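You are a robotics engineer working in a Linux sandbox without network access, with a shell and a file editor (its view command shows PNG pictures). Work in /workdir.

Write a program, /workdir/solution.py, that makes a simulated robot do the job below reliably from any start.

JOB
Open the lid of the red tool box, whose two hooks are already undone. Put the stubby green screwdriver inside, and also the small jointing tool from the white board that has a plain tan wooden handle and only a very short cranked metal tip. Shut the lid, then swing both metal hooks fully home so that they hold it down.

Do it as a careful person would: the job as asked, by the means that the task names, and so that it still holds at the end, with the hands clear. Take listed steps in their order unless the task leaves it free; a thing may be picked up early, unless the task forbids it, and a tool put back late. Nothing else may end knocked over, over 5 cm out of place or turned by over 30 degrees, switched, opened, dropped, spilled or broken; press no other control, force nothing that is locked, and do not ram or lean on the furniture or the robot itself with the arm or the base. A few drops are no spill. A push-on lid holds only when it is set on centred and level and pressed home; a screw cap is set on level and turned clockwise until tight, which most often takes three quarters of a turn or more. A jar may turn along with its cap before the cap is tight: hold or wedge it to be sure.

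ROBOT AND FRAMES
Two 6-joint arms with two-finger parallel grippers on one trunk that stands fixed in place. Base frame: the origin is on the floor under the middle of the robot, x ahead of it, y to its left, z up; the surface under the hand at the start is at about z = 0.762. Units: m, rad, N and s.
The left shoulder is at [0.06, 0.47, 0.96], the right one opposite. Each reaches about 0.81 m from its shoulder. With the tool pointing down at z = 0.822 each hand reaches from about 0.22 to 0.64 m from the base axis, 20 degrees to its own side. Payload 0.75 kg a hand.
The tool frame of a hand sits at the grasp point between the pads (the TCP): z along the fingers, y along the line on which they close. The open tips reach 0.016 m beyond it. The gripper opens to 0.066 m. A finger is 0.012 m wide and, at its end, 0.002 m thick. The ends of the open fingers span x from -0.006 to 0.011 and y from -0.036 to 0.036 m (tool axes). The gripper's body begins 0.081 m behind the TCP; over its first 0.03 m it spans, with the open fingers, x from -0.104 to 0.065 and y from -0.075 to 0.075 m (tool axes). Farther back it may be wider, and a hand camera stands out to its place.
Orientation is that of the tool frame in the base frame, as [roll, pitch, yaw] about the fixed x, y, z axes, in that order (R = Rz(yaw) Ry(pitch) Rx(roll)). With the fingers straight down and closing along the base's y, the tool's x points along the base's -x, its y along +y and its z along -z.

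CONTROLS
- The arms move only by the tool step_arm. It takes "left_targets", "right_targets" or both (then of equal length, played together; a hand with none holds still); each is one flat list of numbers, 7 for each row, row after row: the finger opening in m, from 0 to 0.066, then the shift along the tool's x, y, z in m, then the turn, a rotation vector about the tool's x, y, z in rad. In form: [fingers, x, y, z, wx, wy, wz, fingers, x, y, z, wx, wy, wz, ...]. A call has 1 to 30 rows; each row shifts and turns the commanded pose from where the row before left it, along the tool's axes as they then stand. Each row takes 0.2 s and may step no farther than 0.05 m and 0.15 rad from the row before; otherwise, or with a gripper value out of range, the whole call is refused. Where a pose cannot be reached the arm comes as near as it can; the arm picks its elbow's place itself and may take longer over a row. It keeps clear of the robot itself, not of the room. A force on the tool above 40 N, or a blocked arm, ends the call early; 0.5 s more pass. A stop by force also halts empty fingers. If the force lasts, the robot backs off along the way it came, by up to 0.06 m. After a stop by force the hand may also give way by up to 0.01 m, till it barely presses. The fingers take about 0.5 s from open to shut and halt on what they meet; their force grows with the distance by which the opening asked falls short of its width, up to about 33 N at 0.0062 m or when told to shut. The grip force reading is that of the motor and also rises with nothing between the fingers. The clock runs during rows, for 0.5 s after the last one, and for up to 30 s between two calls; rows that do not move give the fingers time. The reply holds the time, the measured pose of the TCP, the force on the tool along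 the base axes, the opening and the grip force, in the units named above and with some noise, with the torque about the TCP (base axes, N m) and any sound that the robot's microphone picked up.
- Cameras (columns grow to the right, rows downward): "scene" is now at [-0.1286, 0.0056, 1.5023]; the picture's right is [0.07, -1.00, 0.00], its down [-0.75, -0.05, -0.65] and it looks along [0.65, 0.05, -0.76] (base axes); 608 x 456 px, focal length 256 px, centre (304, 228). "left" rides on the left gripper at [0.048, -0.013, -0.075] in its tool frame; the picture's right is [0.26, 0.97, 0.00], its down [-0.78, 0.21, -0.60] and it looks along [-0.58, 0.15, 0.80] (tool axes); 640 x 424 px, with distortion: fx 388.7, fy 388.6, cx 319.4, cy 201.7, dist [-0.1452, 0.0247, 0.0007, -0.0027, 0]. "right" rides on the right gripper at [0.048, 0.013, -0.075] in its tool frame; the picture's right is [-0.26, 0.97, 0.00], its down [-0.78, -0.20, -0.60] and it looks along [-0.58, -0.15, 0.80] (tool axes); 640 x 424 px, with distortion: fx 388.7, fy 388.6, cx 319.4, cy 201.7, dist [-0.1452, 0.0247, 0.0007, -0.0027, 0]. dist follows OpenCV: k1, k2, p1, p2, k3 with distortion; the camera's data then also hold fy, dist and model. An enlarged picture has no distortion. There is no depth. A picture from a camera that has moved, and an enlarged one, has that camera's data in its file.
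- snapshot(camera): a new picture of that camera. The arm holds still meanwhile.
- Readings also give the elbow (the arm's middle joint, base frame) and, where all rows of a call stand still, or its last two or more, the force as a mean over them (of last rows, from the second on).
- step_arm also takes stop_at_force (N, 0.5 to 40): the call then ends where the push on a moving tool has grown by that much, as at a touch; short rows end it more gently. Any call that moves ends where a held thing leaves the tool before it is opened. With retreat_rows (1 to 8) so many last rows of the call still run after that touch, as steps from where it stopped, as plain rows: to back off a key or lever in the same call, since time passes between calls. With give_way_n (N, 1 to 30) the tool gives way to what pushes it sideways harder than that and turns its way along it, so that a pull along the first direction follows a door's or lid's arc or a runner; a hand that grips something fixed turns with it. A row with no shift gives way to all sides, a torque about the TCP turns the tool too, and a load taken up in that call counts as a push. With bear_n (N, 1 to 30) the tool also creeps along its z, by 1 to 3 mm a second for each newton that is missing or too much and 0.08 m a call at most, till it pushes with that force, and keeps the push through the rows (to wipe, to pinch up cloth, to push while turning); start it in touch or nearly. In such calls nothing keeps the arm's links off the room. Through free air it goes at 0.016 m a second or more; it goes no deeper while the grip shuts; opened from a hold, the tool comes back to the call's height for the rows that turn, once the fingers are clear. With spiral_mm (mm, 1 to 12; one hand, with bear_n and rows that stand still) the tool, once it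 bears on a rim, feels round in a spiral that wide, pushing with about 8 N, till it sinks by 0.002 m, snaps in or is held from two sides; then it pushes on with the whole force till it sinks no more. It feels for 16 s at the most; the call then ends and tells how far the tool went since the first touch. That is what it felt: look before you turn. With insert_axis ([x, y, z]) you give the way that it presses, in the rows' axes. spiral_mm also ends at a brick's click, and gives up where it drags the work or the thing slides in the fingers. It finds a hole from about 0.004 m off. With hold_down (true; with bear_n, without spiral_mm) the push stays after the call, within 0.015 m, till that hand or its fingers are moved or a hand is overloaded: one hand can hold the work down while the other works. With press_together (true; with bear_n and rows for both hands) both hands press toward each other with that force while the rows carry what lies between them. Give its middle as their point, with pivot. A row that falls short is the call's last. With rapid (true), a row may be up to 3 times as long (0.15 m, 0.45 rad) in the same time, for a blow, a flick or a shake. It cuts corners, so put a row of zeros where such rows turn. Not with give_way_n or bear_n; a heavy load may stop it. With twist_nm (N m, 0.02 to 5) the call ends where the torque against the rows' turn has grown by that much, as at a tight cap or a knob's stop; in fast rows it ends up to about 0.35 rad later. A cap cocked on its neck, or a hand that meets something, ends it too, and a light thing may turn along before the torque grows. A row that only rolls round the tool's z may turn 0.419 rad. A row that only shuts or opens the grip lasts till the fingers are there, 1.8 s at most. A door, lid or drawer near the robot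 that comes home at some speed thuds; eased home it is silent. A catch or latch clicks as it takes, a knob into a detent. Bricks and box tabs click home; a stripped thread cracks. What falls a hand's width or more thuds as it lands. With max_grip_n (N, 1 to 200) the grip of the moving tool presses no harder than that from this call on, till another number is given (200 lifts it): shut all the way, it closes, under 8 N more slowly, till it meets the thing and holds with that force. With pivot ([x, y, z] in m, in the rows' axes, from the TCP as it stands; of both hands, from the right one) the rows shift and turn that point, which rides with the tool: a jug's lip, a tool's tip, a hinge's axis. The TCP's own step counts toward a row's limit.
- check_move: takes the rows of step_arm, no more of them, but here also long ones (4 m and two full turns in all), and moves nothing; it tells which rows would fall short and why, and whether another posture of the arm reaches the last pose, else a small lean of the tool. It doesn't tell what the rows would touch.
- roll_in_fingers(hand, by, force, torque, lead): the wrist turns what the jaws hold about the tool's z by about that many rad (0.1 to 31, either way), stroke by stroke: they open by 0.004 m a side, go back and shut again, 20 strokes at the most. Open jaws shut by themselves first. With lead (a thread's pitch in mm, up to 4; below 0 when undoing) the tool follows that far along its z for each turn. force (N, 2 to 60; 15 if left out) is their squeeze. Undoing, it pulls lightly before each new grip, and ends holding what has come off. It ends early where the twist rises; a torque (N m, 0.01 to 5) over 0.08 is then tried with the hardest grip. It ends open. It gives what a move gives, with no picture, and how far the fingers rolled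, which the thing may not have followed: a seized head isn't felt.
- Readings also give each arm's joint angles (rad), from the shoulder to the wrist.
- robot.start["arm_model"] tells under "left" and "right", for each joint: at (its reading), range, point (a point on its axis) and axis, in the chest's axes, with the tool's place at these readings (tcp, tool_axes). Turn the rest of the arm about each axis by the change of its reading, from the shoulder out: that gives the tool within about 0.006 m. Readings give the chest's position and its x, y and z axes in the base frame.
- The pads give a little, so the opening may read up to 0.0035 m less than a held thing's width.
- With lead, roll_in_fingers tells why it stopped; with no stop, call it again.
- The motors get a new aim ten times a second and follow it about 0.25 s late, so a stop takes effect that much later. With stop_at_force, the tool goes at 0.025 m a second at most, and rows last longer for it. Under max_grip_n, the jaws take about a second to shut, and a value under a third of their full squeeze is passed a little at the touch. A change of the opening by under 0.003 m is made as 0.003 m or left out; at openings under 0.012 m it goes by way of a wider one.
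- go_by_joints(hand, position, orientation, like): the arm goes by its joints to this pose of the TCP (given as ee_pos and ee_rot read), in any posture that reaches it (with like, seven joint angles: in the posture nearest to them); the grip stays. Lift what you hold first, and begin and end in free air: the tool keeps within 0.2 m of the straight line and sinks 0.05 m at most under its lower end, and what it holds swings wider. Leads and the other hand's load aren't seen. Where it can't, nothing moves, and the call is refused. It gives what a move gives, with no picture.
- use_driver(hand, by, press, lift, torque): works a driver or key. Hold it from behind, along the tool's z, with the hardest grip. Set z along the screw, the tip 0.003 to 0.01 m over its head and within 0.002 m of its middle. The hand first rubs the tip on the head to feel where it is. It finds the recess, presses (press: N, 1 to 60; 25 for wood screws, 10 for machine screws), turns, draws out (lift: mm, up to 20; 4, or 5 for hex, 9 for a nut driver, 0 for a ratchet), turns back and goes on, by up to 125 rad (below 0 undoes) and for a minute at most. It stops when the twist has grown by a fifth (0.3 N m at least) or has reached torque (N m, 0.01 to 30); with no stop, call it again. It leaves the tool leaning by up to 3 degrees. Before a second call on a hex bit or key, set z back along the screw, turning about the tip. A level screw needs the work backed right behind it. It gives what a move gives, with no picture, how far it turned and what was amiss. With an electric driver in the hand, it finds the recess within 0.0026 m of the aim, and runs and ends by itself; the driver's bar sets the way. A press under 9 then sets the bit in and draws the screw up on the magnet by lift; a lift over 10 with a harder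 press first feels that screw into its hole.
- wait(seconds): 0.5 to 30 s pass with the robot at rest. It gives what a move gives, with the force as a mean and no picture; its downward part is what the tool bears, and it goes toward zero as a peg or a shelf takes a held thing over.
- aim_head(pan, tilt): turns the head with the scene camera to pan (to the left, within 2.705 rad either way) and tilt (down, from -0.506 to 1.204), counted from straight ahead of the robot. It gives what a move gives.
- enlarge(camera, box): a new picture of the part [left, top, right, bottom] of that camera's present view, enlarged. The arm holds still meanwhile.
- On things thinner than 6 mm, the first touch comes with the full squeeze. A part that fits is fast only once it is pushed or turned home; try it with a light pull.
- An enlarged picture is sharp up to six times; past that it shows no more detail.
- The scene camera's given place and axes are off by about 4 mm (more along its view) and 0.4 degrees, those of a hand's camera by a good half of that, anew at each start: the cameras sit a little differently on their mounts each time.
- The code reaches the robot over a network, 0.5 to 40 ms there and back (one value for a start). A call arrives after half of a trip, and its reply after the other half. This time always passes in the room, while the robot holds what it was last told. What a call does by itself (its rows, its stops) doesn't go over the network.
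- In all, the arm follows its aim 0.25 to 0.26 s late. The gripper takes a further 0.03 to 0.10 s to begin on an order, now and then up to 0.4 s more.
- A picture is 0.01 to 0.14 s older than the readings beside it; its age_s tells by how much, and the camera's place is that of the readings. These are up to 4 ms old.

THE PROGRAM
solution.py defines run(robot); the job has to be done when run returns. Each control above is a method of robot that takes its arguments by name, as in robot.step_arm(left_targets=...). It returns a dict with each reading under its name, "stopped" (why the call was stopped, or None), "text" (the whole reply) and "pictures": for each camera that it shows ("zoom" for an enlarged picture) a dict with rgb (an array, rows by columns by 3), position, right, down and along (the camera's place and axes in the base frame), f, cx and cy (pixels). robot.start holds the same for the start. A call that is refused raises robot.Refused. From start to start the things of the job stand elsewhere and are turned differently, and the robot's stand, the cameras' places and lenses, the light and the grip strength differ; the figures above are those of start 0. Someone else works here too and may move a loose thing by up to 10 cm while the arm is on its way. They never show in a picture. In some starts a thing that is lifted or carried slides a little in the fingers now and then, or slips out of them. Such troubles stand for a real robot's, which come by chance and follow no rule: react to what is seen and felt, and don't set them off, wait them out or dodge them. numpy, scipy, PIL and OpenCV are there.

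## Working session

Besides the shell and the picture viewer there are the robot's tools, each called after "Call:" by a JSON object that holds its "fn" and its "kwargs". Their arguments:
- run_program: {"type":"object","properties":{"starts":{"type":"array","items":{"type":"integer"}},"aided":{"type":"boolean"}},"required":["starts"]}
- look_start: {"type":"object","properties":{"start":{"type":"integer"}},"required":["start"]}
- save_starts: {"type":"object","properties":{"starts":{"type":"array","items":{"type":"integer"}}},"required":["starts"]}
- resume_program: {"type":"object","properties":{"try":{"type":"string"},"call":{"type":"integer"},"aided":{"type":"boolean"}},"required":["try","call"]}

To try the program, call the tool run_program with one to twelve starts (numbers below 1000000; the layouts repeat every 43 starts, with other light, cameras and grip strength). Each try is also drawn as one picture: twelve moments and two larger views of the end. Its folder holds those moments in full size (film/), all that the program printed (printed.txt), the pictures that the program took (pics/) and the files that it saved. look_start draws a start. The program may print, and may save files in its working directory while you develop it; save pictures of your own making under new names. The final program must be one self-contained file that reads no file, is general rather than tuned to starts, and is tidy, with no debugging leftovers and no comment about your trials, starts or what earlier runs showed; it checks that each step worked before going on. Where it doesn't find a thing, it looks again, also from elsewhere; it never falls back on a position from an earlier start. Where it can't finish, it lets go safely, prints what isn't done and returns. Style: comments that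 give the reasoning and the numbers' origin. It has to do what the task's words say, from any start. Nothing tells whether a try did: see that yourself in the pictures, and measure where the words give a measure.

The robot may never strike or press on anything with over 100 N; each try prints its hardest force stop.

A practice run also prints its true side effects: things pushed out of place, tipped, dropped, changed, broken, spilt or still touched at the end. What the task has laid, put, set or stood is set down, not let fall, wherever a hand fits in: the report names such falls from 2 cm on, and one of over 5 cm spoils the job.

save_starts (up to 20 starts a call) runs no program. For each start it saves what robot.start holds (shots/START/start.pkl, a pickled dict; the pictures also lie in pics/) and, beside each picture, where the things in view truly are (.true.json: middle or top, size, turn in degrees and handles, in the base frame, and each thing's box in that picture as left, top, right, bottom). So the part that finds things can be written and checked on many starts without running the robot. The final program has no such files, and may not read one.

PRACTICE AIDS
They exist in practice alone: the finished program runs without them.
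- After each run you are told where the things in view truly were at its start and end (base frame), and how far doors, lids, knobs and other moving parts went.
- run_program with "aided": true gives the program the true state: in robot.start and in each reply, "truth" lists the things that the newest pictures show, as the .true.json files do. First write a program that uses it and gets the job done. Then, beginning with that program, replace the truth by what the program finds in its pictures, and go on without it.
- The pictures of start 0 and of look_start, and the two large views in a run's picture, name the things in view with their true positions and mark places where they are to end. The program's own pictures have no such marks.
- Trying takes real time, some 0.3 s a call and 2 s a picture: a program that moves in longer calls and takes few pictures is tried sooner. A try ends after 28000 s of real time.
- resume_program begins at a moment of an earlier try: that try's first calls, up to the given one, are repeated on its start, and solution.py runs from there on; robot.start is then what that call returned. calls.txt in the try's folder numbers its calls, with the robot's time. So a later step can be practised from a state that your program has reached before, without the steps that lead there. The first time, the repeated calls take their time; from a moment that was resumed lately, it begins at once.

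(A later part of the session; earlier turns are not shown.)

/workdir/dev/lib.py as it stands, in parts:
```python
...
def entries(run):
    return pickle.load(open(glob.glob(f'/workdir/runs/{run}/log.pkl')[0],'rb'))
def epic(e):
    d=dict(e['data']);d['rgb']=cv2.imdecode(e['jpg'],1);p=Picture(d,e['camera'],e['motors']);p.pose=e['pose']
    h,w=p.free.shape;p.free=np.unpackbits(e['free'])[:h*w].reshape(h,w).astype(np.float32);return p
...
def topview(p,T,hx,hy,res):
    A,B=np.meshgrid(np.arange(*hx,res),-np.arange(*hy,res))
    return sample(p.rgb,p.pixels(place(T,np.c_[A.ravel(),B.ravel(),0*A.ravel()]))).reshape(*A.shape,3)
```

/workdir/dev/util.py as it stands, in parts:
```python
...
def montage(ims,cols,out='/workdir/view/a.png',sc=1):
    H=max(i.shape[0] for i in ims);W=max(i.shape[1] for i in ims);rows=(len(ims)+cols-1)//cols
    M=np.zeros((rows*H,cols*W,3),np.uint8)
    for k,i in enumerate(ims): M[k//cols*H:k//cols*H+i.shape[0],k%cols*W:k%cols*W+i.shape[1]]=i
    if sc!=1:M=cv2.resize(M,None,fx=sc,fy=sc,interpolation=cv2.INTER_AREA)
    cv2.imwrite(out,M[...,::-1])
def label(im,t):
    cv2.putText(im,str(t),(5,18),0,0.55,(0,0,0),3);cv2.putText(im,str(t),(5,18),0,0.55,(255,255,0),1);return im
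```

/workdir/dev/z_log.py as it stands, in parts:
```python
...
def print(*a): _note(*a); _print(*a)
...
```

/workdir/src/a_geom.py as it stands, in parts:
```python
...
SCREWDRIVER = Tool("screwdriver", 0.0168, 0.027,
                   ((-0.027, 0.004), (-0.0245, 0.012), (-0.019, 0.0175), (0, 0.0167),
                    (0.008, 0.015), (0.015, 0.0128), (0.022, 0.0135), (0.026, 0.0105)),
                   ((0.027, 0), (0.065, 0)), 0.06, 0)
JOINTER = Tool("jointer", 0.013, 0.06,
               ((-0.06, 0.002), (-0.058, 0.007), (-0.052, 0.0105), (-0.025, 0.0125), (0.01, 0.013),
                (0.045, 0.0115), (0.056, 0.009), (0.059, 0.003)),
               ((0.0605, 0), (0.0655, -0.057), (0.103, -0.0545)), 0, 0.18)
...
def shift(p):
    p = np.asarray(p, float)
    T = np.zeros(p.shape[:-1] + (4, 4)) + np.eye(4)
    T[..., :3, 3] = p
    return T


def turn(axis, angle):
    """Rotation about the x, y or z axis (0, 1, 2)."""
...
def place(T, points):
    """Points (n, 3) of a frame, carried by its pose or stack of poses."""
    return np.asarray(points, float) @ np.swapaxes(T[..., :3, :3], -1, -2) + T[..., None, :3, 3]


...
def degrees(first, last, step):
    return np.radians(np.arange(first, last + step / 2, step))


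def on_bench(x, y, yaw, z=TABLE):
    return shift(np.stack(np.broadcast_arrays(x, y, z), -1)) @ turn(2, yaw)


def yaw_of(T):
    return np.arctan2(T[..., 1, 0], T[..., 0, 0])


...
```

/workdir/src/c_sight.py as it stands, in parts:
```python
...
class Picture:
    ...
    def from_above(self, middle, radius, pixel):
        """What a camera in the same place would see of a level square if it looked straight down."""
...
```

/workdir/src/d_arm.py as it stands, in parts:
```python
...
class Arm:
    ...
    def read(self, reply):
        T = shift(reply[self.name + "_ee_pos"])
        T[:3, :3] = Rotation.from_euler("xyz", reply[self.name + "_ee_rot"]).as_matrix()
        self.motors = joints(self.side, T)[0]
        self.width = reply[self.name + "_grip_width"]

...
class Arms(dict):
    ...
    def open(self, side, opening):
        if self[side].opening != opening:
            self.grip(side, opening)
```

Call:
{"fn": "run_program", "kwargs": {"starts": [45,48,52,59], "aided": true}}

```text
start 45: the program ran to its end; ended at 275 s after 167 calls; force stops 0; side effects: none; picture: runs/013_start45/film.png
truly, at the start (base frame, m): tool box lid middle [0.448, 0.042, 0.916], turned to -0.0 degrees (shut 0.0, open 105.0); stubby screwdriver middle [0.38, 0.41, 0.939], turned -90.0 degrees; tool box middle [0.449, 0.042, 0.822], turned -89.0 degrees; short jointer middle [0.674, -0.233, 0.792], turned 67.0 degrees; right tool box hook middle [0.347, -0.103, 0.869], turned to 50.2 degrees (shut 0.0, open 80.0); left tool box hook middle [0.341, 0.183, 0.869], turned to 50.9 degrees (shut 0.0, open 80.0); lid middle [0.38, 0.41, 0.921], turned -90.0 degrees; emulsion tin middle [0.38, 0.41, 0.84], turned -90.0 degrees
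truly, at the end (base frame, m): tool box lid middle [0.448, 0.042, 0.916], turned to -0.0 degrees (shut 0.0, open 105.0); stubby screwdriver middle [0.289, 0.655, 0.778], turned -85.0 degrees; tool box middle [0.449, 0.042, 0.822], turned -89.0 degrees; short jointer middle [0.694, -0.307, 0.785], turned -19.0 degrees; right tool box hook middle [0.347, -0.103, 0.869], turned to 50.2 degrees (shut 0.0, open 80.0); left tool box hook middle [0.341, 0.183, 0.869], turned to 50.9 degrees (shut 0.0, open 80.0); lid middle [0.38, 0.41, 0.921], turned -90.0 degrees; emulsion tin middle [0.38, 0.41, 0.84], turned -90.0 degrees; plywood spot board middle [0.36, 1.06, 0.773], turned -90.0 degrees; plasterboard offcut middle [0.635, 0.928, 0.768], turned -90.0 degrees
truly, parts that move: tool box lid turns from 0 (shut) to 105 (open) degrees: -0 at the start, -0 to -0 on the way, -0 at the end; right tool box hook turns from 0 (shut) to 80 (open) degrees: 50.2 at the start, 50.2 to 50.2 on the way, 50.2 at the end; left tool box hook turns from 0 (shut) to 80 (open) degrees: 50.9 at the start, 50.9 to 50.9 on the way, 50.9 at the end; tiling drawer slides from 0 (shut) to 330 (open) mm: 0 at the start, 0 to 0 on the way, 0 at the end; fixings drawer slides from 0 (shut) to 330 (open) mm: 0 at the start, 0 to 0 on the way, 0 at the end

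start 48: the program ran to its end; ended at 252 s after 154 calls; force stops 1, the hardest at 40 N; side effects: none; picture: runs/013_start48/film.png
truly, at the start (base frame, m): tool box lid middle [0.358, -0.041, 0.915], turned to -0.0 degrees (shut 0.0, open 105.0); stubby screwdriver middle [0.38, 0.31, 0.939], turned -90.0 degrees; tool box middle [0.358, -0.041, 0.822], turned -107.0 degrees; short jointer middle [0.674, -0.333, 0.792], turned 67.0 degrees; right tool box hook middle [0.217, -0.147, 0.869], turned to 50.3 degrees (shut 0.0, open 80.0); left tool box hook middle [0.299, 0.126, 0.869], turned to 50.3 degrees (shut 0.0, open 80.0); lid middle [0.38, 0.31, 0.921], turned -90.0 degrees; emulsion tin middle [0.38, 0.31, 0.84], turned -90.0 degrees
truly, at the end (base frame, m): tool box lid middle [0.358, -0.041, 0.915], turned to -0.0 degrees (shut 0.0, open 105.0); stubby screwdriver middle [0.357, 0.61, 0.771], turned -159.0 degrees; tool box middle [0.358, -0.041, 0.822], turned -107.0 degrees; short jointer middle [0.536, -0.232, 0.774], turned -48.0 degrees; right tool box hook middle [0.217, -0.147, 0.869], turned to 50.3 degrees (shut 0.0, open 80.0); left tool box hook middle [0.299, 0.126, 0.869], turned to 50.3 degrees (shut 0.0, open 80.0); emulsion tin middle [0.38, 0.31, 0.84], turned -90.0 degrees; lid middle [0.38, 0.31, 0.921], turned -90.0 degrees; plasterboard offcut middle [0.635, 0.828, 0.768], turned -90.0 degrees; plywood spot board middle [0.36, 0.96, 0.773], turned -90.0 degrees; corner trowel middle [0.703, 0.395, 0.808], turned 9.0 degrees; filling spatula middle [0.646, 0.318, 0.788], turned 113.0 degrees
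truly, parts that move: tool box lid turns from 0 (shut) to 105 (open) degrees: -0 at the start, -0 to -0 on the way, -0 at the end; right tool box hook turns from 0 (shut) to 80 (open) degrees: 50.3 at the start, 50.3 to 50.3 on the way, 50.3 at the end; left tool box hook turns from 0 (shut) to 80 (open) degrees: 50.3 at the start, 50.3 to 50.3 on the way, 50.3 at the end; safety drawer slides from 0 (shut) to 330 (open) mm: 0 at the start, 0 to 0 on the way, 0 at the end; tiling drawer slides from 0 (shut) to 330 (open) mm: 0 at the start, 0 to 0 on the way, 0 at the end

start 52: the program ran to its end; ended at 220 s after 141 calls; force stops 0; side effects: none; picture: runs/013_start52/film.png
truly, at the start (base frame, m): tool box lid middle [0.356, -0.088, 0.915], turned to -0.0 degrees (shut 0.0, open 105.0); stubby screwdriver middle [0.38, 0.31, 0.939], turned -90.0 degrees; tool box middle [0.356, -0.088, 0.822], turned -96.0 degrees; short jointer middle [0.674, -0.333, 0.792], turned 67.0 degrees; right tool box hook middle [0.237, -0.219, 0.869], turned to 50.3 degrees (shut 0.0, open 80.0); left tool box hook middle [0.267, 0.065, 0.869], turned to 50.3 degrees (shut 0.0, open 80.0); lid middle [0.38, 0.31, 0.921], turned -90.0 degrees; emulsion tin middle [0.38, 0.31, 0.84], turned -90.0 degrees
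truly, at the end (base frame, m): tool box lid middle [0.356, -0.088, 0.915], turned to -0.0 degrees (shut 0.0, open 105.0); stubby screwdriver middle [0.305, 0.572, 0.776], turned -136.0 degrees; tool box middle [0.356, -0.088, 0.822], turned -96.0 degrees; short jointer middle [0.699, -0.239, 0.803], turned 111.0 degrees; right tool box hook middle [0.237, -0.219, 0.869], turned to 50.3 degrees (shut 0.0, open 80.0); left tool box hook middle [0.267, 0.065, 0.869], turned to 50.3 degrees (shut 0.0, open 80.0); emulsion tin middle [0.38, 0.31, 0.84], turned -90.0 degrees; lid middle [0.38, 0.31, 0.921], turned -90.0 degrees; plywood spot board middle [0.36, 0.96, 0.773], turned -90.0 degrees; plasterboard offcut middle [0.635, 0.828, 0.768], turned -90.0 degrees; filling spatula middle [0.646, 0.317, 0.788], turned 113.0 degrees
truly, parts that move: tool box lid turns from 0 (shut) to 105 (open) degrees: -0 at the start, -0 to -0 on the way, -0 at the end; right tool box hook turns from 0 (shut) to 80 (open) degrees: 50.3 at the start, 50.3 to 50.3 on the way, 50.3 at the end; left tool box hook turns from 0 (shut) to 80 (open) degrees: 50.3 at the start, 50.3 to 50.3 on the way, 50.3 at the end; safety drawer slides from 0 (shut) to 330 (open) mm: 0 at the start, 0 to 0 on the way, 0 at the end; tiling drawer slides from 0 (shut) to 330 (open) mm: 0 at the start, 0 to 0 on the way, 0 at the end; fixings drawer slides from 0 (shut) to 330 (open) mm: 0 at the start, 0 to 0 on the way, 0 at the end

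start 59: the program ran to its end; ended at 247 s after 164 calls; force stops 0; side effects: none; picture: runs/013_start59/film.png
truly, at the start (base frame, m): tool box lid middle [0.393, -0.155, 0.915], turned to -0.0 degrees (shut 0.0, open 105.0); stubby screwdriver middle [0.38, 0.26, 0.939], turned -90.0 degrees; tool box middle [0.393, -0.154, 0.822], turned -61.0 degrees; short jointer middle [0.674, -0.383, 0.792], turned 67.0 degrees; right tool box hook middle [0.371, -0.33, 0.87], turned to 50.0 degrees (shut 0.0, open 80.0); left tool box hook middle [0.232, -0.08, 0.869], turned to 50.8 degrees (shut 0.0, open 80.0); lid middle [0.38, 0.26, 0.921], turned -90.0 degrees; emulsion tin middle [0.38, 0.26, 0.84], turned -90.0 degrees
truly, at the end (base frame, m): tool box lid middle [0.393, -0.155, 0.915], turned to -0.0 degrees (shut 0.0, open 105.0); stubby screwdriver middle [0.429, 0.571, 0.771], turned -27.0 degrees; tool box middle [0.393, -0.154, 0.822], turned -61.0 degrees; short jointer middle [0.649, -0.535, 0.792], turned 12.0 degrees; right tool box hook middle [0.371, -0.33, 0.87], turned to 50.0 degrees (shut 0.0, open 80.0); left tool box hook middle [0.232, -0.08, 0.869], turned to 50.8 degrees (shut 0.0, open 80.0); plasterboard offcut middle [0.635, 0.778, 0.768], turned -90.0 degrees; emulsion tin middle [0.38, 0.26, 0.84], turned -90.0 degrees; lid middle [0.38, 0.26, 0.921], turned -90.0 degrees; plywood spot board middle [0.36, 0.91, 0.773], turned -90.0 degrees; corner trowel middle [0.703, 0.345, 0.808], turned 9.0 degrees; filling spatula middle [0.646, 0.267, 0.788], turned 113.0 degrees
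truly, parts that move: tool box lid turns from 0 (shut) to 105 (open) degrees: -0 at the start, -0 to -0 on the way, -0 at the end; right tool box hook turns from 0 (shut) to 80 (open) degrees: 50 at the start, 50 to 50 on the way, 50 at the end; left tool box hook turns from 0 (shut) to 80 (open) degrees: 50.8 at the start, 50.8 to 50.8 on the way, 50.8 at the end; safety drawer slides from 0 (shut) to 330 (open) mm: 0 at the start, 0 to 0 on the way, 0 at the end; fixings drawer slides from 0 (shut) to 330 (open) mm: 0 at the start, 0 to 0 on the way, 0 at the end; tiling drawer slides from 0 (shut) to 330 (open) mm: 0 at the start, 0 to 0 on the way, 0 at the end
```

```bash
cd /workdir/runs && for r in 013_*; do echo $r; grep -v "learn\|settle\|truth\|> " $r/notes.txt | sed "s/'name': '[a-z ]*', //; s/, 'call.*//" | cut -c1-230; done
```

```text
013_start45
[4] front [(0.6000000238418579, 0.3700000047683716, 53), (0.5699999928474426, 0.3100000023841858, 53)]
[5] tin 0.8006203 [0.381 0.411] 0.22199999999999986
[20] jointer 0 0.4924886270665283 [ 0.64  -0.243  0.791  1.092  0.   ] {'centre': [0.674, -0.233, 0.792], 'size': [0.156, 0.081, 0.026], 'yaw': 67.0, 'tilt': 2, 'foot_top_z': [0.776, 0.807]
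[27] width 0.0234
[41] jointer 1 0.6580146271113891 [ 0.664 -0.332  0.791 -0.1    0.   ] {'centre': [0.686, -0.36, 0.792], 'size': [0.156, 0.081, 0.026], 'yaw': -2.0, 'tilt': 2, 'foot_top_z': [0.776, 0.807]
[51] width 0.0234
[53] no goal
[65] jointer 2 0.6693550217414994 [ 0.672 -0.32   0.785 -0.376  1.   ] {'centre': [0.703, -0.306, 0.786], 'size': [0.156, 0.081, 0.026], 'yaw': -25.0, 'tilt': 161, 'foot_top_z': [0.756, 0.815]
[72] width 0.0
[74] no goal
[86] jointer 3 0.6678835482326168 [ 0.665 -0.324  0.784 -0.266  1.   ] {'centre': [0.694, -0.307, 0.785], 'size': [0.156, 0.081, 0.026], 'yaw': -19.0, 'tilt': 159, 'foot_top_z': [0.752, 0.818]
[97] screwdriver 0 0.7440169392169024 [ 0.376  0.436  0.939 -1.615  0.   ] {'centre': [0.38, 0.41, 0.939], 'size': [0.095, 0.036, 0.033], 'yaw': -90.0, 'tilt': 0, 'foot_top_z': [0.923, 0.956], 'handles': [[0.38, 0.436, 0.939]]
[104] width 0.0339
[118] screwdriver 1 0.8038722189790036 [ 0.55   0.622  0.778 -1.213  0.   ] {'centre': [0.564, 0.597, 0.778], 'size': [0.095, 0.036, 0.033], 'yaw': -70.0, 'tilt': 0, 'foot_top_z': [0.762, 0.795], 'handles': [[0.555, 0.621, 0.778]]
[125] width 0.0339
[140] screwdriver 2 0.791838704764237 [ 0.366  0.788  0.771 -2.315  0.   ] {'centre': [0.36, 0.77, 0.771], 'size': [0.095, 0.036, 0.033], 'yaw': -132.0, 'tilt': 166, 'foot_top_z': [0.744, 0.799], 'handles': [[0.377, 0.789, 0.778]]
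[148] width 0.0333
[162] screwdriver 3 0.7941431319682623 [ 0.283  0.682  0.778 -1.385  0.   ] {'centre': [0.289, 0.655, 0.778], 'size': [0.095, 0.036, 0.033], 'yaw': -85.0, 'tilt': 64, 'foot_top_z': [0.752, 0.805], 'handles': [[0.287, 0.681, 0.78]]
[167] cpu 11
013_start48
[4] front [(0.5799999833106995, 0.36000001430511475, 53), (0.49000000953674316, 0.28999999165534973, 54)]
[5] tin 0.81456685 [0.382 0.31 ] 0.22499999999999987
[20] jointer 0 0.5767142584439215 [ 0.644 -0.343  0.791  1.078  0.   ] {'centre': [0.674, -0.333, 0.792], 'size': [0.156, 0.081, 0.026], 'yaw': 67.0, 'tilt': 2, 'foot_top_z': [0.776, 0.807]
[27] width 0.0238
[41] jointer 1 0.6639259390167905 [ 0.631 -0.409  0.791 -0.618  0.   ] {'centre': [0.635, -0.441, 0.792], 'size': [0.156, 0.081, 0.026], 'yaw': -31.0, 'tilt': 2, 'foot_top_z': [0.776, 0.807]
[50] width 0.0238
[64] jointer 2 0.597608494466515 [ 0.59  -0.211  0.782 -1.122  0.   ] {'centre': [0.579, -0.239, 0.783], 'size': [0.156, 0.081, 0.026], 'yaw': -61.0, 'tilt': 26, 'foot_top_z': [0.747, 0.818]
[66] force 30
[74] force 30
[74] width 0.0238
[88] jointer 3 0.6843055922041029 [ 0.545 -0.203  0.773 -0.912  0.   ] {'centre': [0.536, -0.232, 0.774], 'size': [0.156, 0.081, 0.026], 'yaw': -48.0, 'tilt': 2, 'foot_top_z': [0.758, 0.789]
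[99] screwdriver 0 0.7922245954470976 [ 0.38   0.333  0.939 -1.589  0.   ] {'centre': [0.38, 0.31, 0.939], 'size': [0.095, 0.036, 0.033], 'yaw': -90.0, 'tilt': 0, 'foot_top_z': [0.923, 0.956], 'handles': [[0.38, 0.336, 0.939]]
[106] width 0.0329
[120] screwdriver 1 0.8118322786086757 [ 0.555  0.498  0.771 -1.903  0.   ] {'centre': [0.55, 0.472, 0.771], 'size': [0.095, 0.036, 0.033], 'yaw': -110.0, 'tilt': 166, 'foot_top_z': [0.744, 0.799], 'handles': [[0.559, 0.496, 0.778
[129] width 0.0325
[143] screwdriver 2 0.8068914394214697 [ 0.374  0.622  0.771 -2.723  0.   ] {'centre': [0.357, 0.613, 0.771], 'size': [0.095, 0.036, 0.033], 'yaw': -156.0, 'tilt': 166, 'foot_top_z': [0.744, 0.799], 'handles': [[0.38, 0.623, 0.778
[152] STOPPED stopped in row 1 (left hand): the force on the tool passed its limit at 40 N (the readings are from after the stop); the commanded pose is now the measured one
[152] trouble Halted('stopped in row 1 (left hand): the force on the tool passed its limit at 40 N (the readings are from after the stop); the commanded pose is now the measured one')
[154] cpu 11
013_start52
[4] front [(0.550000011920929, 0.3799999952316284, 54), (0.46000000834465027, 0.25999999046325684, 56)]
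[5] tin 0.8365834 [0.379 0.313] 0.22199999999999986
[20] jointer 0 0.589581822501475 [ 0.647 -0.338  0.791  1.086  0.   ] {'centre': [0.674, -0.333, 0.792], 'size': [0.156, 0.081, 0.026], 'yaw': 67.0, 'tilt': 2, 'foot_top_z': [0.776, 0.807]
[28] width 0.0238
[42] jointer 1 0.551364890974456 [ 0.655 -0.441  0.791  1.571  0.   ] {'centre': [0.674, -0.421, 0.792], 'size': [0.156, 0.081, 0.026], 'yaw': 95.0, 'tilt': 2, 'foot_top_z': [0.776, 0.808]
[50] width 0.0241
[64] jointer 2 0.5088858885230862 [ 0.685 -0.263  0.802  1.869  0.   ] {'centre': [0.699, -0.239, 0.803], 'size': [0.156, 0.081, 0.026], 'yaw': 111.0, 'tilt': 25, 'foot_top_z': [0.771, 0.835]
[64] trouble StopIteration()
[71] screwdriver 0 0.7280367179826344 [ 0.377  0.33   0.939 -1.623  0.   ] {'centre': [0.38, 0.31, 0.939], 'size': [0.095, 0.036, 0.033], 'yaw': -90.0, 'tilt': 0, 'foot_top_z': [0.923, 0.956], 'handles': [[0.38, 0.336, 0.939]]
[78] width 0.0336
[92] screwdriver 1 0.8150348691199811 [ 0.565  0.495  0.785 -0.677  0.   ] {'centre': [0.586, 0.481, 0.785], 'size': [0.095, 0.036, 0.033], 'yaw': -43.0, 'tilt': 40, 'foot_top_z': [0.754, 0.817], 'handles': [[0.567, 0.498, 0.78]]
[101] width 0.035
[115] screwdriver 2 0.794938798682376 [ 0.447  0.667  0.776 -0.193  0.   ] {'centre': [0.473, 0.667, 0.776], 'size': [0.095, 0.036, 0.033], 'yaw': -5.0, 'tilt': 78, 'foot_top_z': [0.75, 0.803], 'handles': [[0.447, 0.669, 0.779]]
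[122] width 0.0294
[136] screwdriver 3 0.8387817099780557 [ 0.317  0.586  0.776 -2.246  0.   ] {'centre': [0.305, 0.572, 0.776], 'size': [0.095, 0.036, 0.033], 'yaw': -136.0, 'tilt': 100, 'foot_top_z': [0.749, 0.803], 'handles': [[0.324, 0.589, 0.77
[141] cpu 10
013_start59
[4] front [(0.5699999928474426, 0.3400000035762787, 51), (0.4399999976158142, 0.3100000023841858, 43)]
[5] tin 0.8461565 [0.378 0.265] 0.22199999999999986
[20] jointer 0 0.524495675693005 [ 0.641 -0.393  0.791  1.072  0.   ] {'centre': [0.674, -0.383, 0.792], 'size': [0.156, 0.081, 0.026], 'yaw': 67.0, 'tilt': 2, 'foot_top_z': [0.776, 0.807]
[28] width 0.0238
[42] jointer 1 0.5507050848172158 [ 0.636 -0.473  0.791 -0.187  0.   ] {'centre': [0.654, -0.5, 0.792], 'size': [0.156, 0.081, 0.026], 'yaw': -6.0, 'tilt': 2, 'foot_top_z': [0.776, 0.807]
[49] width 0.0238
[51] no goal
[63] jointer 2 0.5881668467307423 [ 0.627 -0.484  0.791 -0.097  0.   ] {'centre': [0.652, -0.507, 0.792], 'size': [0.156, 0.081, 0.026], 'yaw': -2.0, 'tilt': 2, 'foot_top_z': [0.776, 0.807]
[70] width 0.0236
[72] no goal
[84] jointer 3 0.6515047866445158 [ 0.62  -0.516  0.791  0.142  0.   ] {'centre': [0.649, -0.535, 0.792], 'size': [0.156, 0.081, 0.026], 'yaw': 12.0, 'tilt': 2, 'foot_top_z': [0.776, 0.807]
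[95] screwdriver 0 0.7446068942242263 [ 0.38   0.281  0.939 -1.549  0.   ] {'centre': [0.38, 0.26, 0.939], 'size': [0.095, 0.036, 0.033], 'yaw': -90.0, 'tilt': 0, 'foot_top_z': [0.923, 0.956], 'handles': [[0.38, 0.286, 0.939]]
[102] width 0.0333
[116] screwdriver 1 0.8016985020996599 [0.502 0.376 0.778 0.068 0.   ] {'centre': [0.522, 0.374, 0.778], 'size': [0.095, 0.036, 0.033], 'yaw': 4.0, 'tilt': 22, 'foot_top_z': [0.756, 0.801], 'handles': [[0.496, 0.372, 0.778]]
[123] width 0.0325
[137] screwdriver 2 0.8355660592742883 [ 0.38   0.522  0.776 -0.739  0.   ] {'centre': [0.39, 0.505, 0.776], 'size': [0.095, 0.036, 0.033], 'yaw': -48.0, 'tilt': 100, 'foot_top_z': [0.749, 0.803], 'handles': [[0.373, 0.525, 0.779]
[145] width 0.029
[159] screwdriver 3 0.7659442985949773 [ 0.41   0.582  0.771 -0.43   0.   ] {'centre': [0.429, 0.571, 0.771], 'size': [0.095, 0.036, 0.033], 'yaw': -27.0, 'tilt': 166, 'foot_top_z': [0.744, 0.799], 'handles': [[0.406, 0.583, 0.778
[164] cpu 11
```

```bash
cd /workdir/dev && export OMP_NUM_THREADS=1 && cat > j5.py <<'E'
exec(open('lib.py').read())
ims=[]
for run in sys.argv[2:]:
    es=[e for e in entries(run) if e['what'].startswith('data') and sys.argv[1] in e['what']]
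    for i,e in enumerate(es):
        if e['camera']==0 and i+2<len(es): ims.append(label(epic(es[i+2]).rgb,run[-2:]+' '+str(es[i+2]['call'])))
montage(ims,4,sc=0.75)
E
python j5.py joint 013_start45 013_start48 013_start52 013_start59; cp ../view/a.png ../view/b.png; python j5.py screw 013_start45 013_start48 013_start52 013_start59
```

```text
(no output)
```

View /workdir/view/b.png

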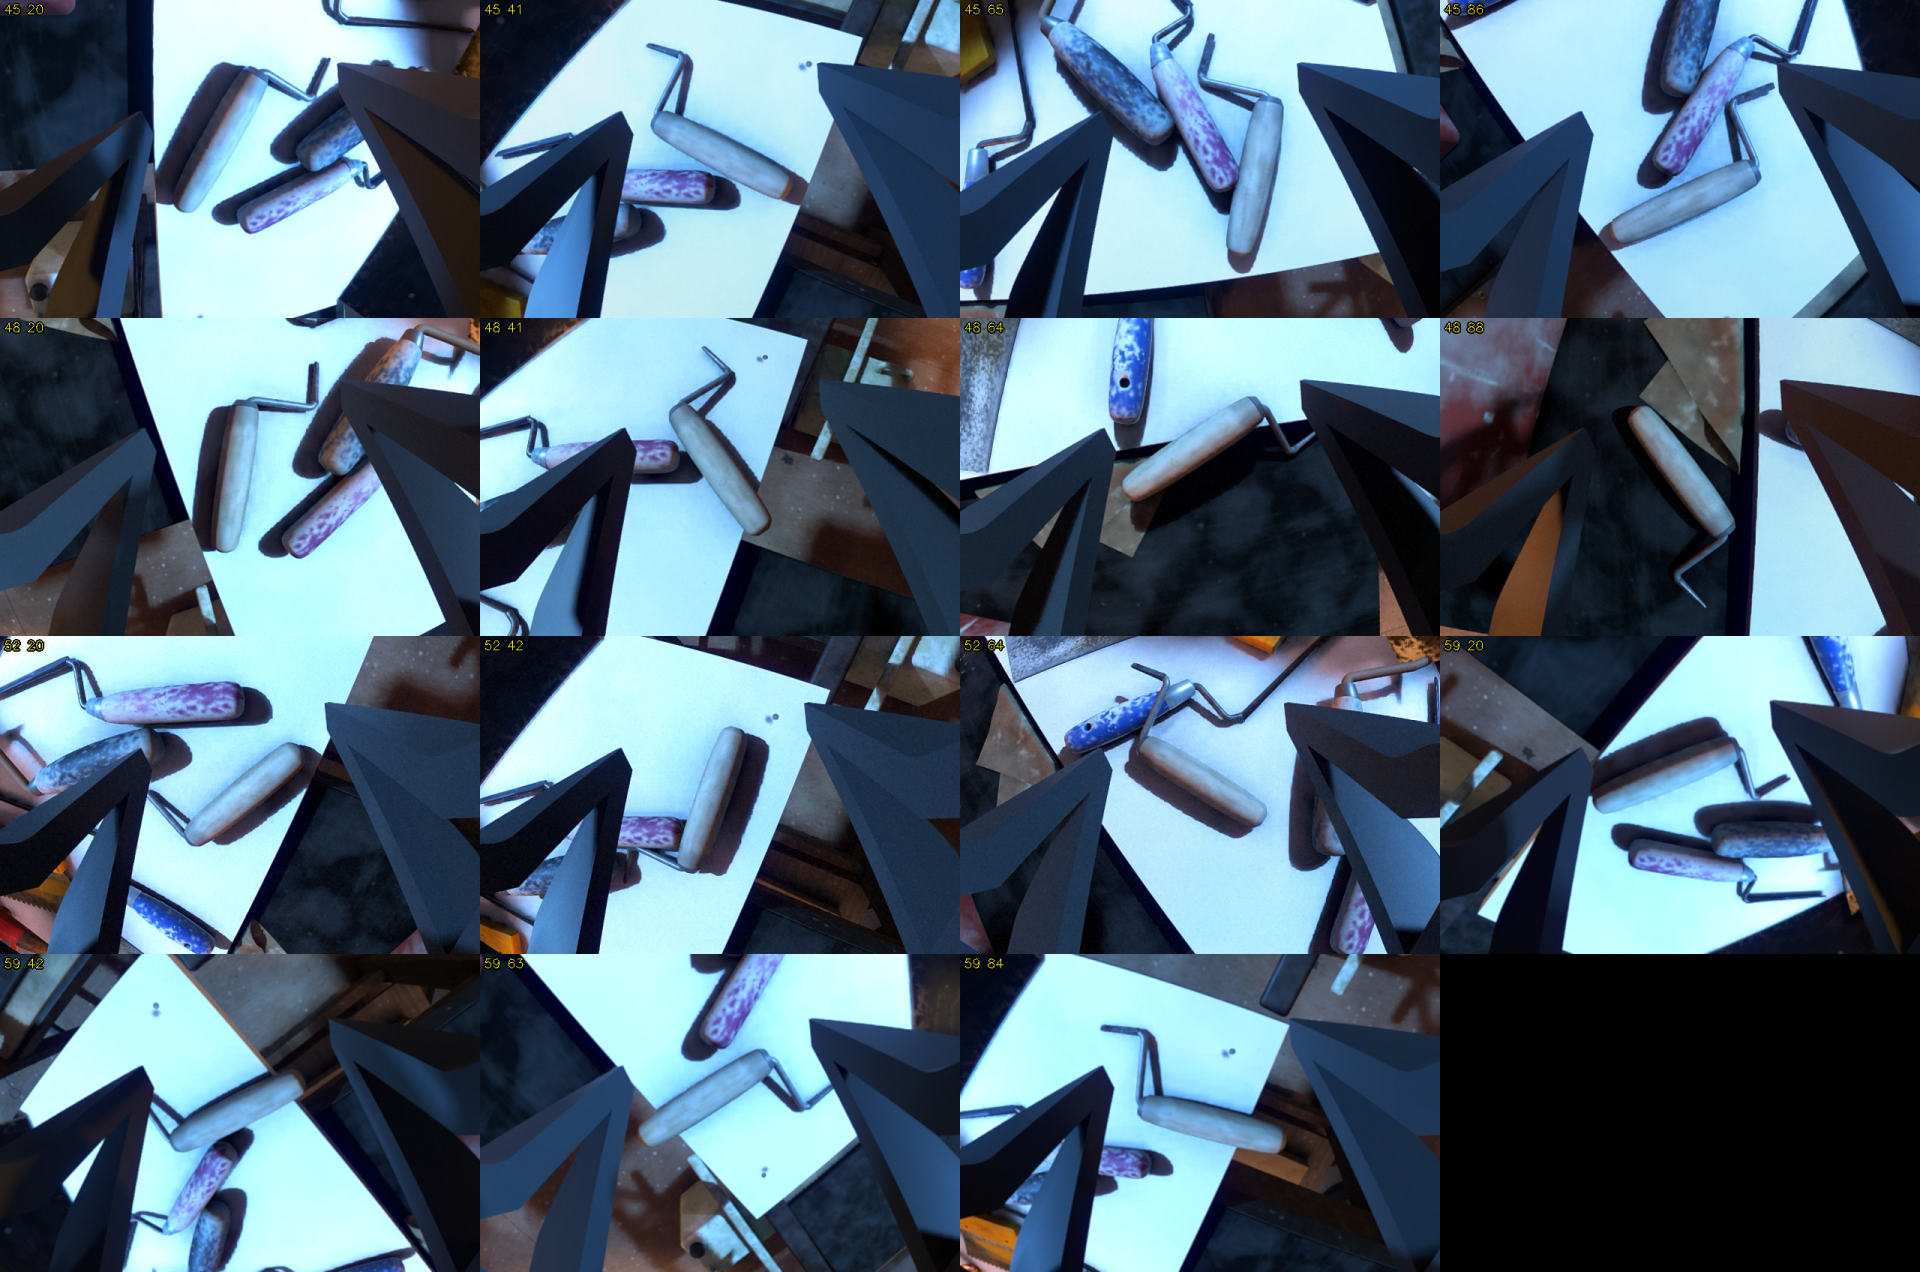

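View /workdir/view/a.png

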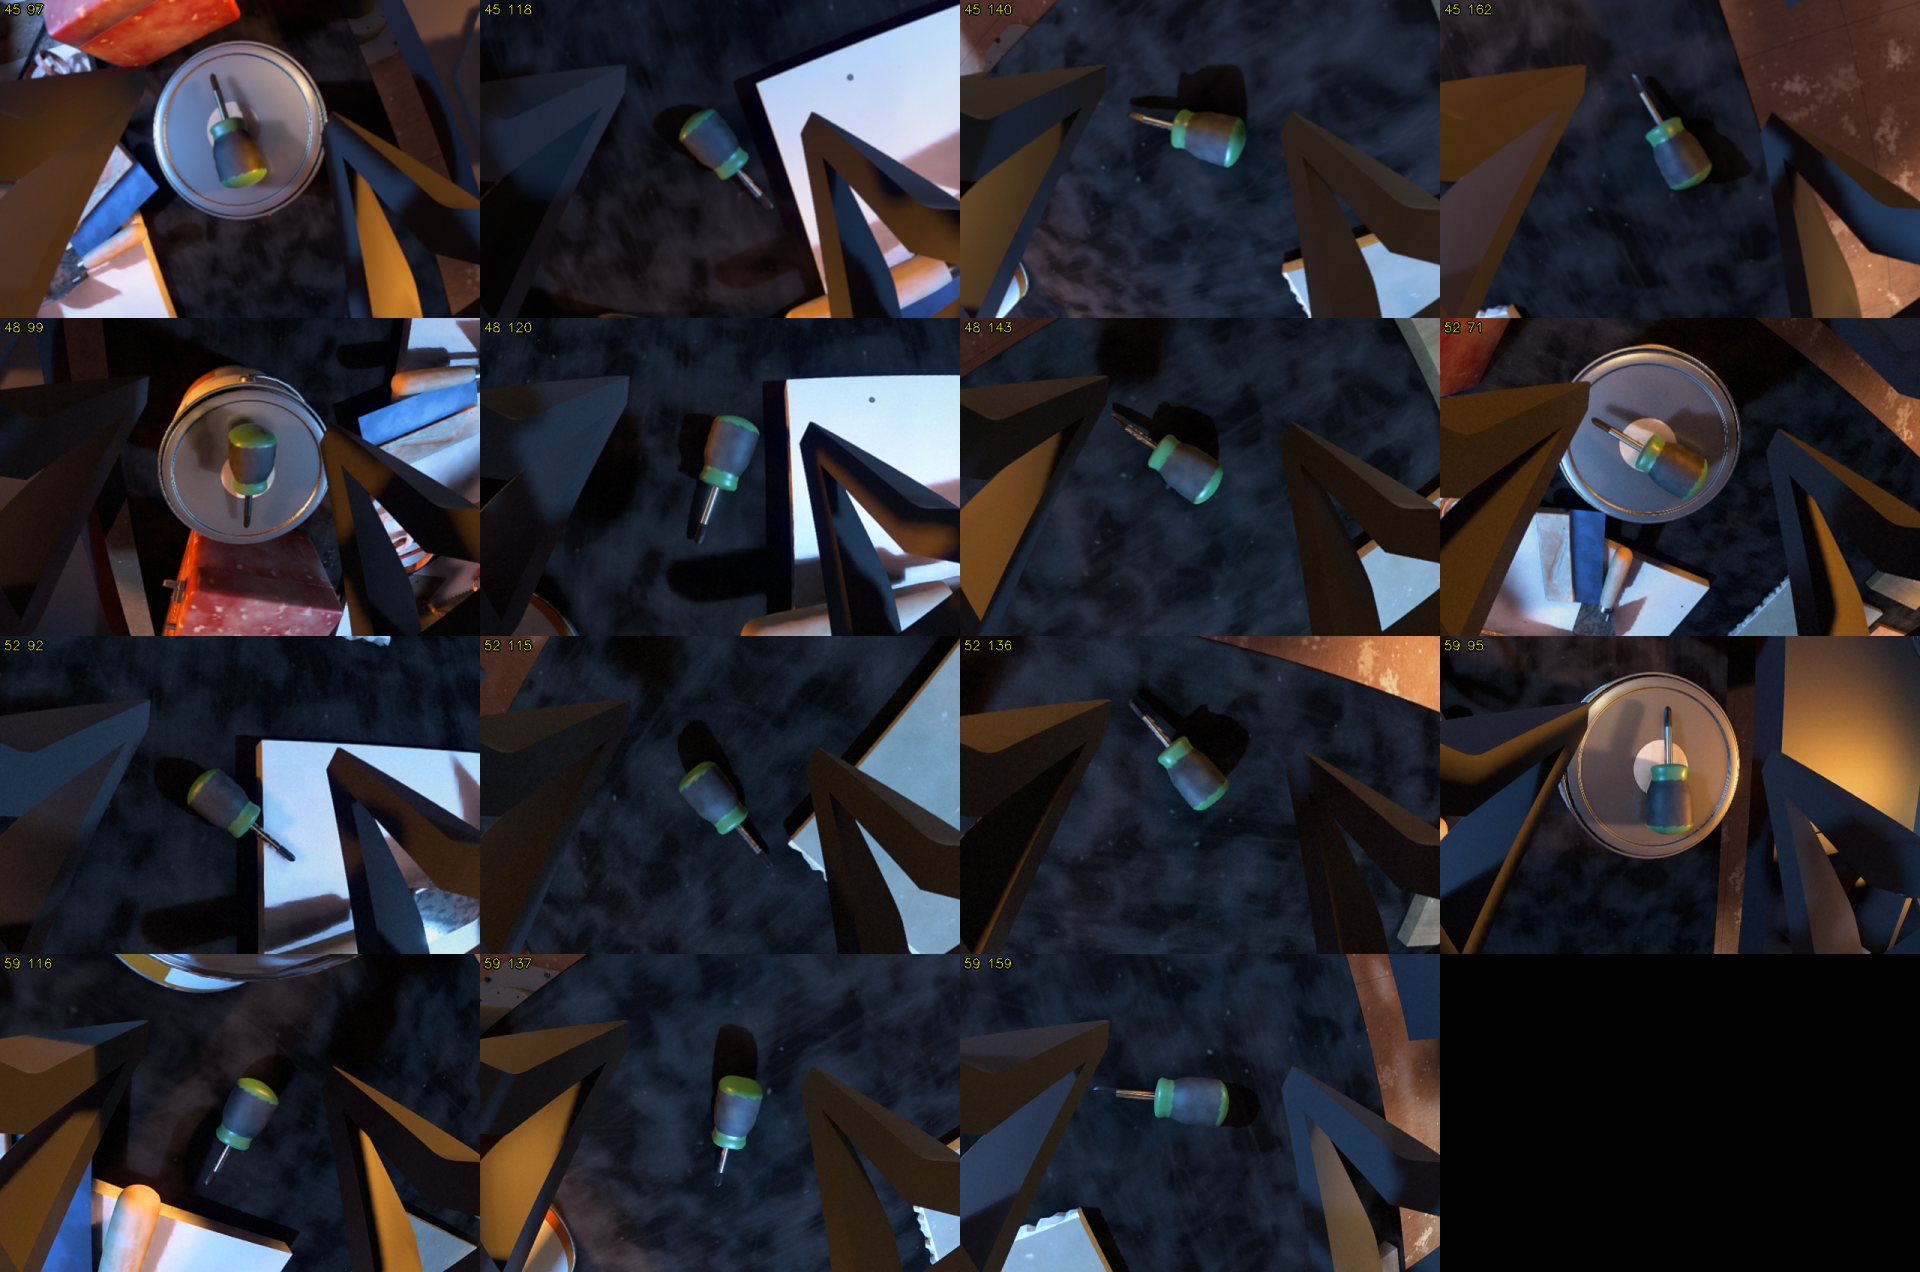

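```bash
cd /workdir/dev && export OMP_NUM_THREADS=1 && cat > ds.py <<'E'
exec(open('lib.py').read())
# labelled pictures: (run, call, tool name, entry, state or None, kind)
def states(t,tool):
    T=shift(t['centre'])@turn(2,np.radians(t['yaw']))
    if tool is SCREWDRIVER: return np.r_[np.array(t['handles'][0])-0.003*T[:3,0],yaw_of(T),0]
    s=1 if t['tilt']<90 else -1
    st=np.r_[place(T,[[-0.02,s*0.0173,-0.001]])[0],yaw_of(T)-s*0.089,s<0]
    if t['tilt']>10: st[2]=0.791 if st[0]>0.61 else 0.783
    return st
def dataset(runs):
    out=[]
    for run in runs:
        es=entries(run)
        for i,e in enumerate(es):
            w=e.get('what','')
            if not w.startswith(('data','pick','find')): continue
            tool=JOINTER if 'joint' in w else SCREWDRIVER
            t=e['truth'].get('short jointer' if tool is JOINTER else 'stubby screwdriver')
            if t is None or e['held']: continue
            st=states(t,tool)
            if tool is JOINTER and st[2]>0.82 or tool is SCREWDRIVER and 0.8<st[2]<0.92 or st[2]>0.96: continue
            if e['camera'] and e['hands'][e['camera']][1]<0.04: continue
            out.append((run,e,tool,st))
    return out
RUNS=['012_start43','012_start56','013_start45','013_start48','013_start52','013_start59']
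E
cat > f1.py <<'E'
exec(open('ds.py').read())
D=[d for d in dataset(RUNS) if d[2] is JOINTER];print(len(D))
ims=[]
for run,e,tool,st in D:
    p=epic(e);T=on_bench(*st[:2],st[3],st[2])
    im=topview(p,T,(-0.08,0.13),(-0.05,0.08) if not st[4] else (-0.08,0.05),0.001).copy()
    ims.append(label(im,run[-2:]+' %d'%e['call']))
montage(ims,9,sc=1)
E
python f1.py
```

```text
80
```

View /workdir/view/a.png

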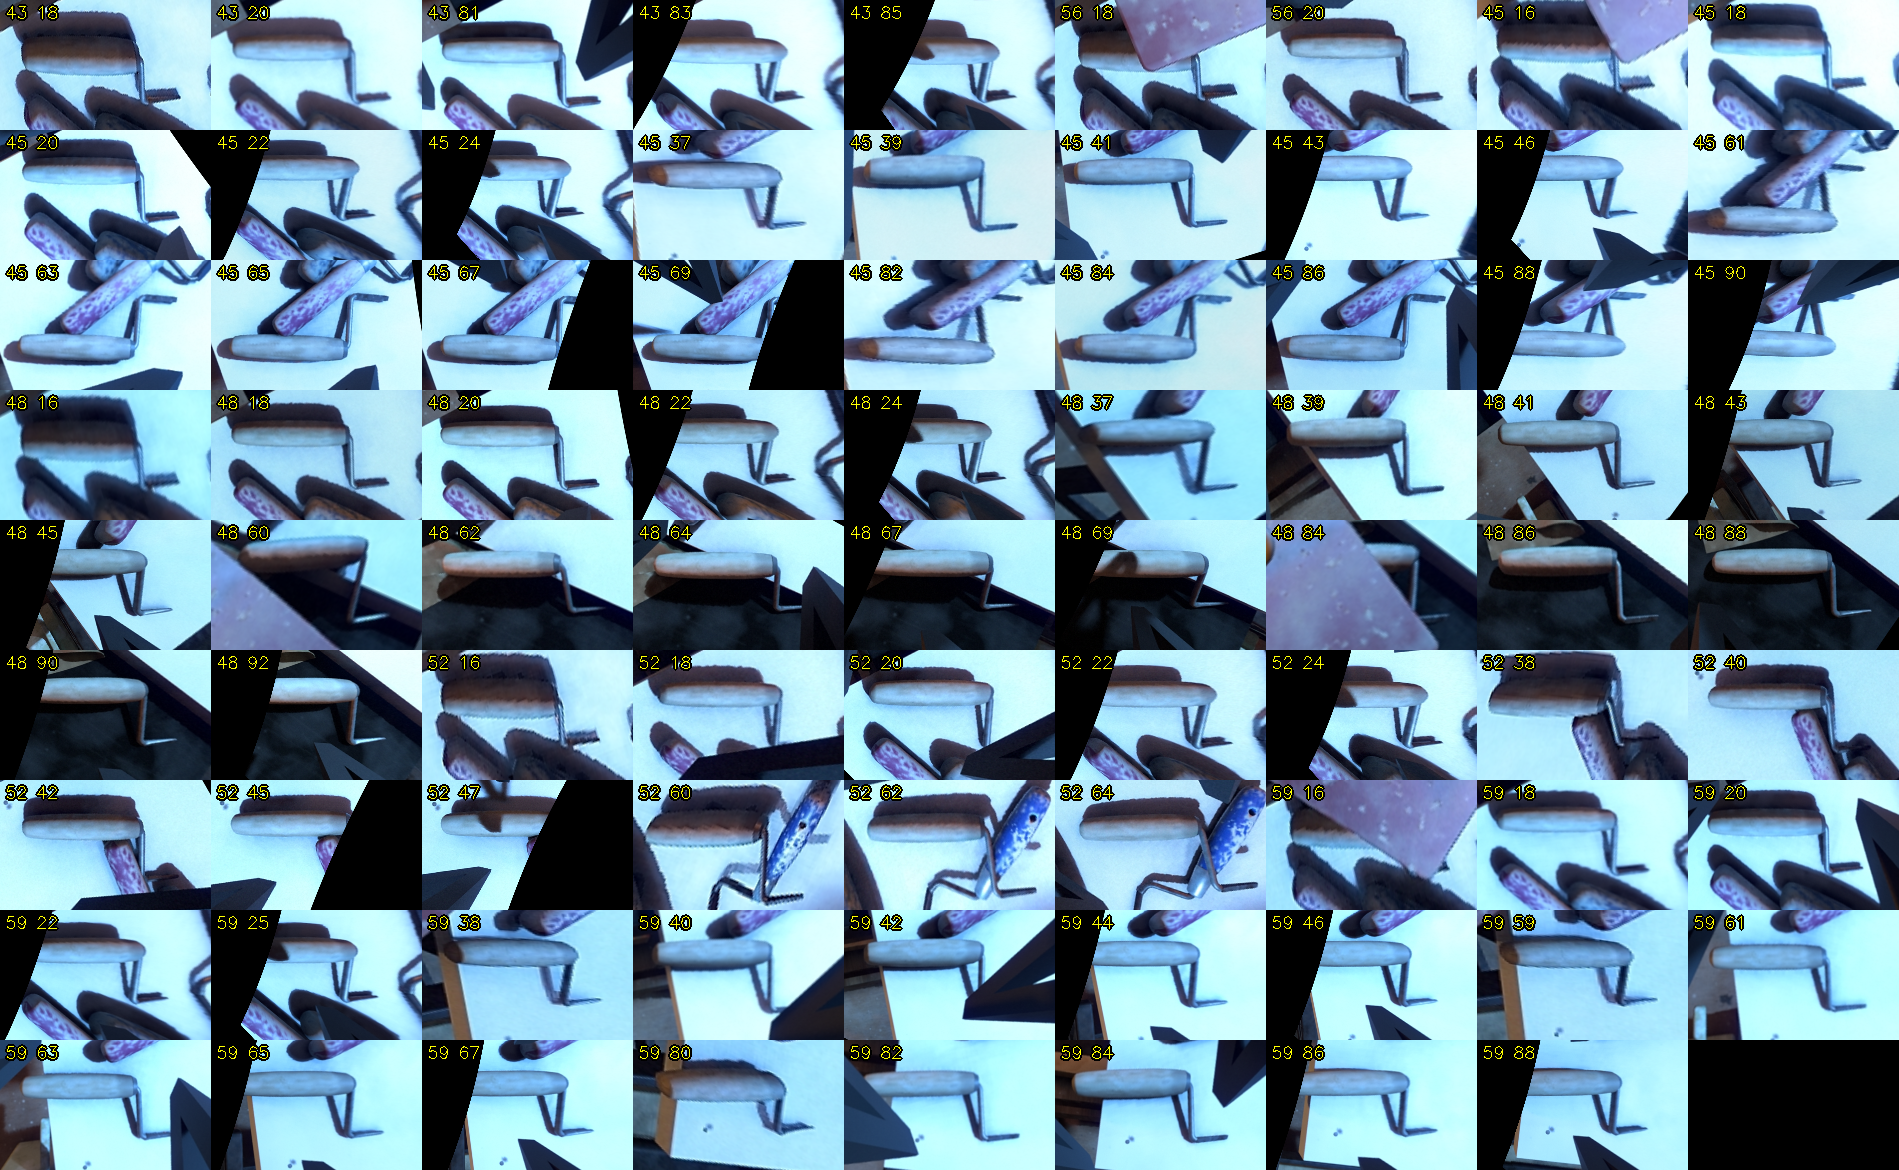

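```bash
cd /workdir/dev && export OMP_NUM_THREADS=1 && cat > f2.py <<'E'
exec(open('ds.py').read())
PIX=0.001
def moved(im,dx,dy):
    return cv2.warpAffine(im,np.float32([[1,0,dx],[0,1,dy]]),im.shape[1::-1],borderMode=cv2.BORDER_REPLICATE)
def maps_of(top,k=0.7,t=0.5):
    tone=cv2.GaussianBlur(np.log(top.rgb.astype(np.float32)+15),(0,0),0.7)
    gx,gy=(cv2.Sobel(tone,-1,*d)/8 for d in((1,0),(0,1)))
    xx,xy,yy=((a*b).mean(2) for a,b in((gx,gx),(gx,gy),(gy,gy)))
    slope=[np.sqrt(np.maximum(xx*c*c+2*xy*c*s+yy*s*s,0)) for c,s in zip(np.cos(degrees(0,165,15)).astype('f'),np.sin(degrees(0,165,15)).astype('f'))]
    E=[];P=[]
    for i,a in enumerate(degrees(0,165,15)):
        g=slope[i];d=2.5*np.array([np.cos(a),np.sin(a)])
        e=np.maximum(g-slope[i-6]-k*0.5*(moved(g,*d)+moved(g,*-d)),0)
        E.append(e/(e+0.015));P.append(cv2.blur(slope[i-6]/np.maximum(1,1),(3,3)))
    return np.array(E),np.array(P),tone
if __name__=='__main__':
  ims=[]
  for run,e,tool,st in dataset(RUNS):
    if (run[-2:],e['call']) in(('43',18),('43',81),('48',18),('48',88),('52',64),('59',38)):
        p=epic(e);top=p.from_above(st[:3],0.16,PIX);E,P,tone=maps_of(top)
        g=lambda m:np.uint8(np.dstack([np.clip(m,0,1)]*3)*255)
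        b=int(round((-st[3]+np.pi/2)*12/np.pi))%12
        tint=tone[...,1]-(tone[...,0]+tone[...,2])/2
        ims+=[top.rgb,g(E.max(0)),g(E[b]),g(1/(1+(P[b]/0.015)**2)),g(0.5+tint*2),g(0.5+(tone[...,2]-tone[...,0])*0.5)]
  montage(ims,6,sc=1)
E
python f2.py
```

```text
(no output)
```

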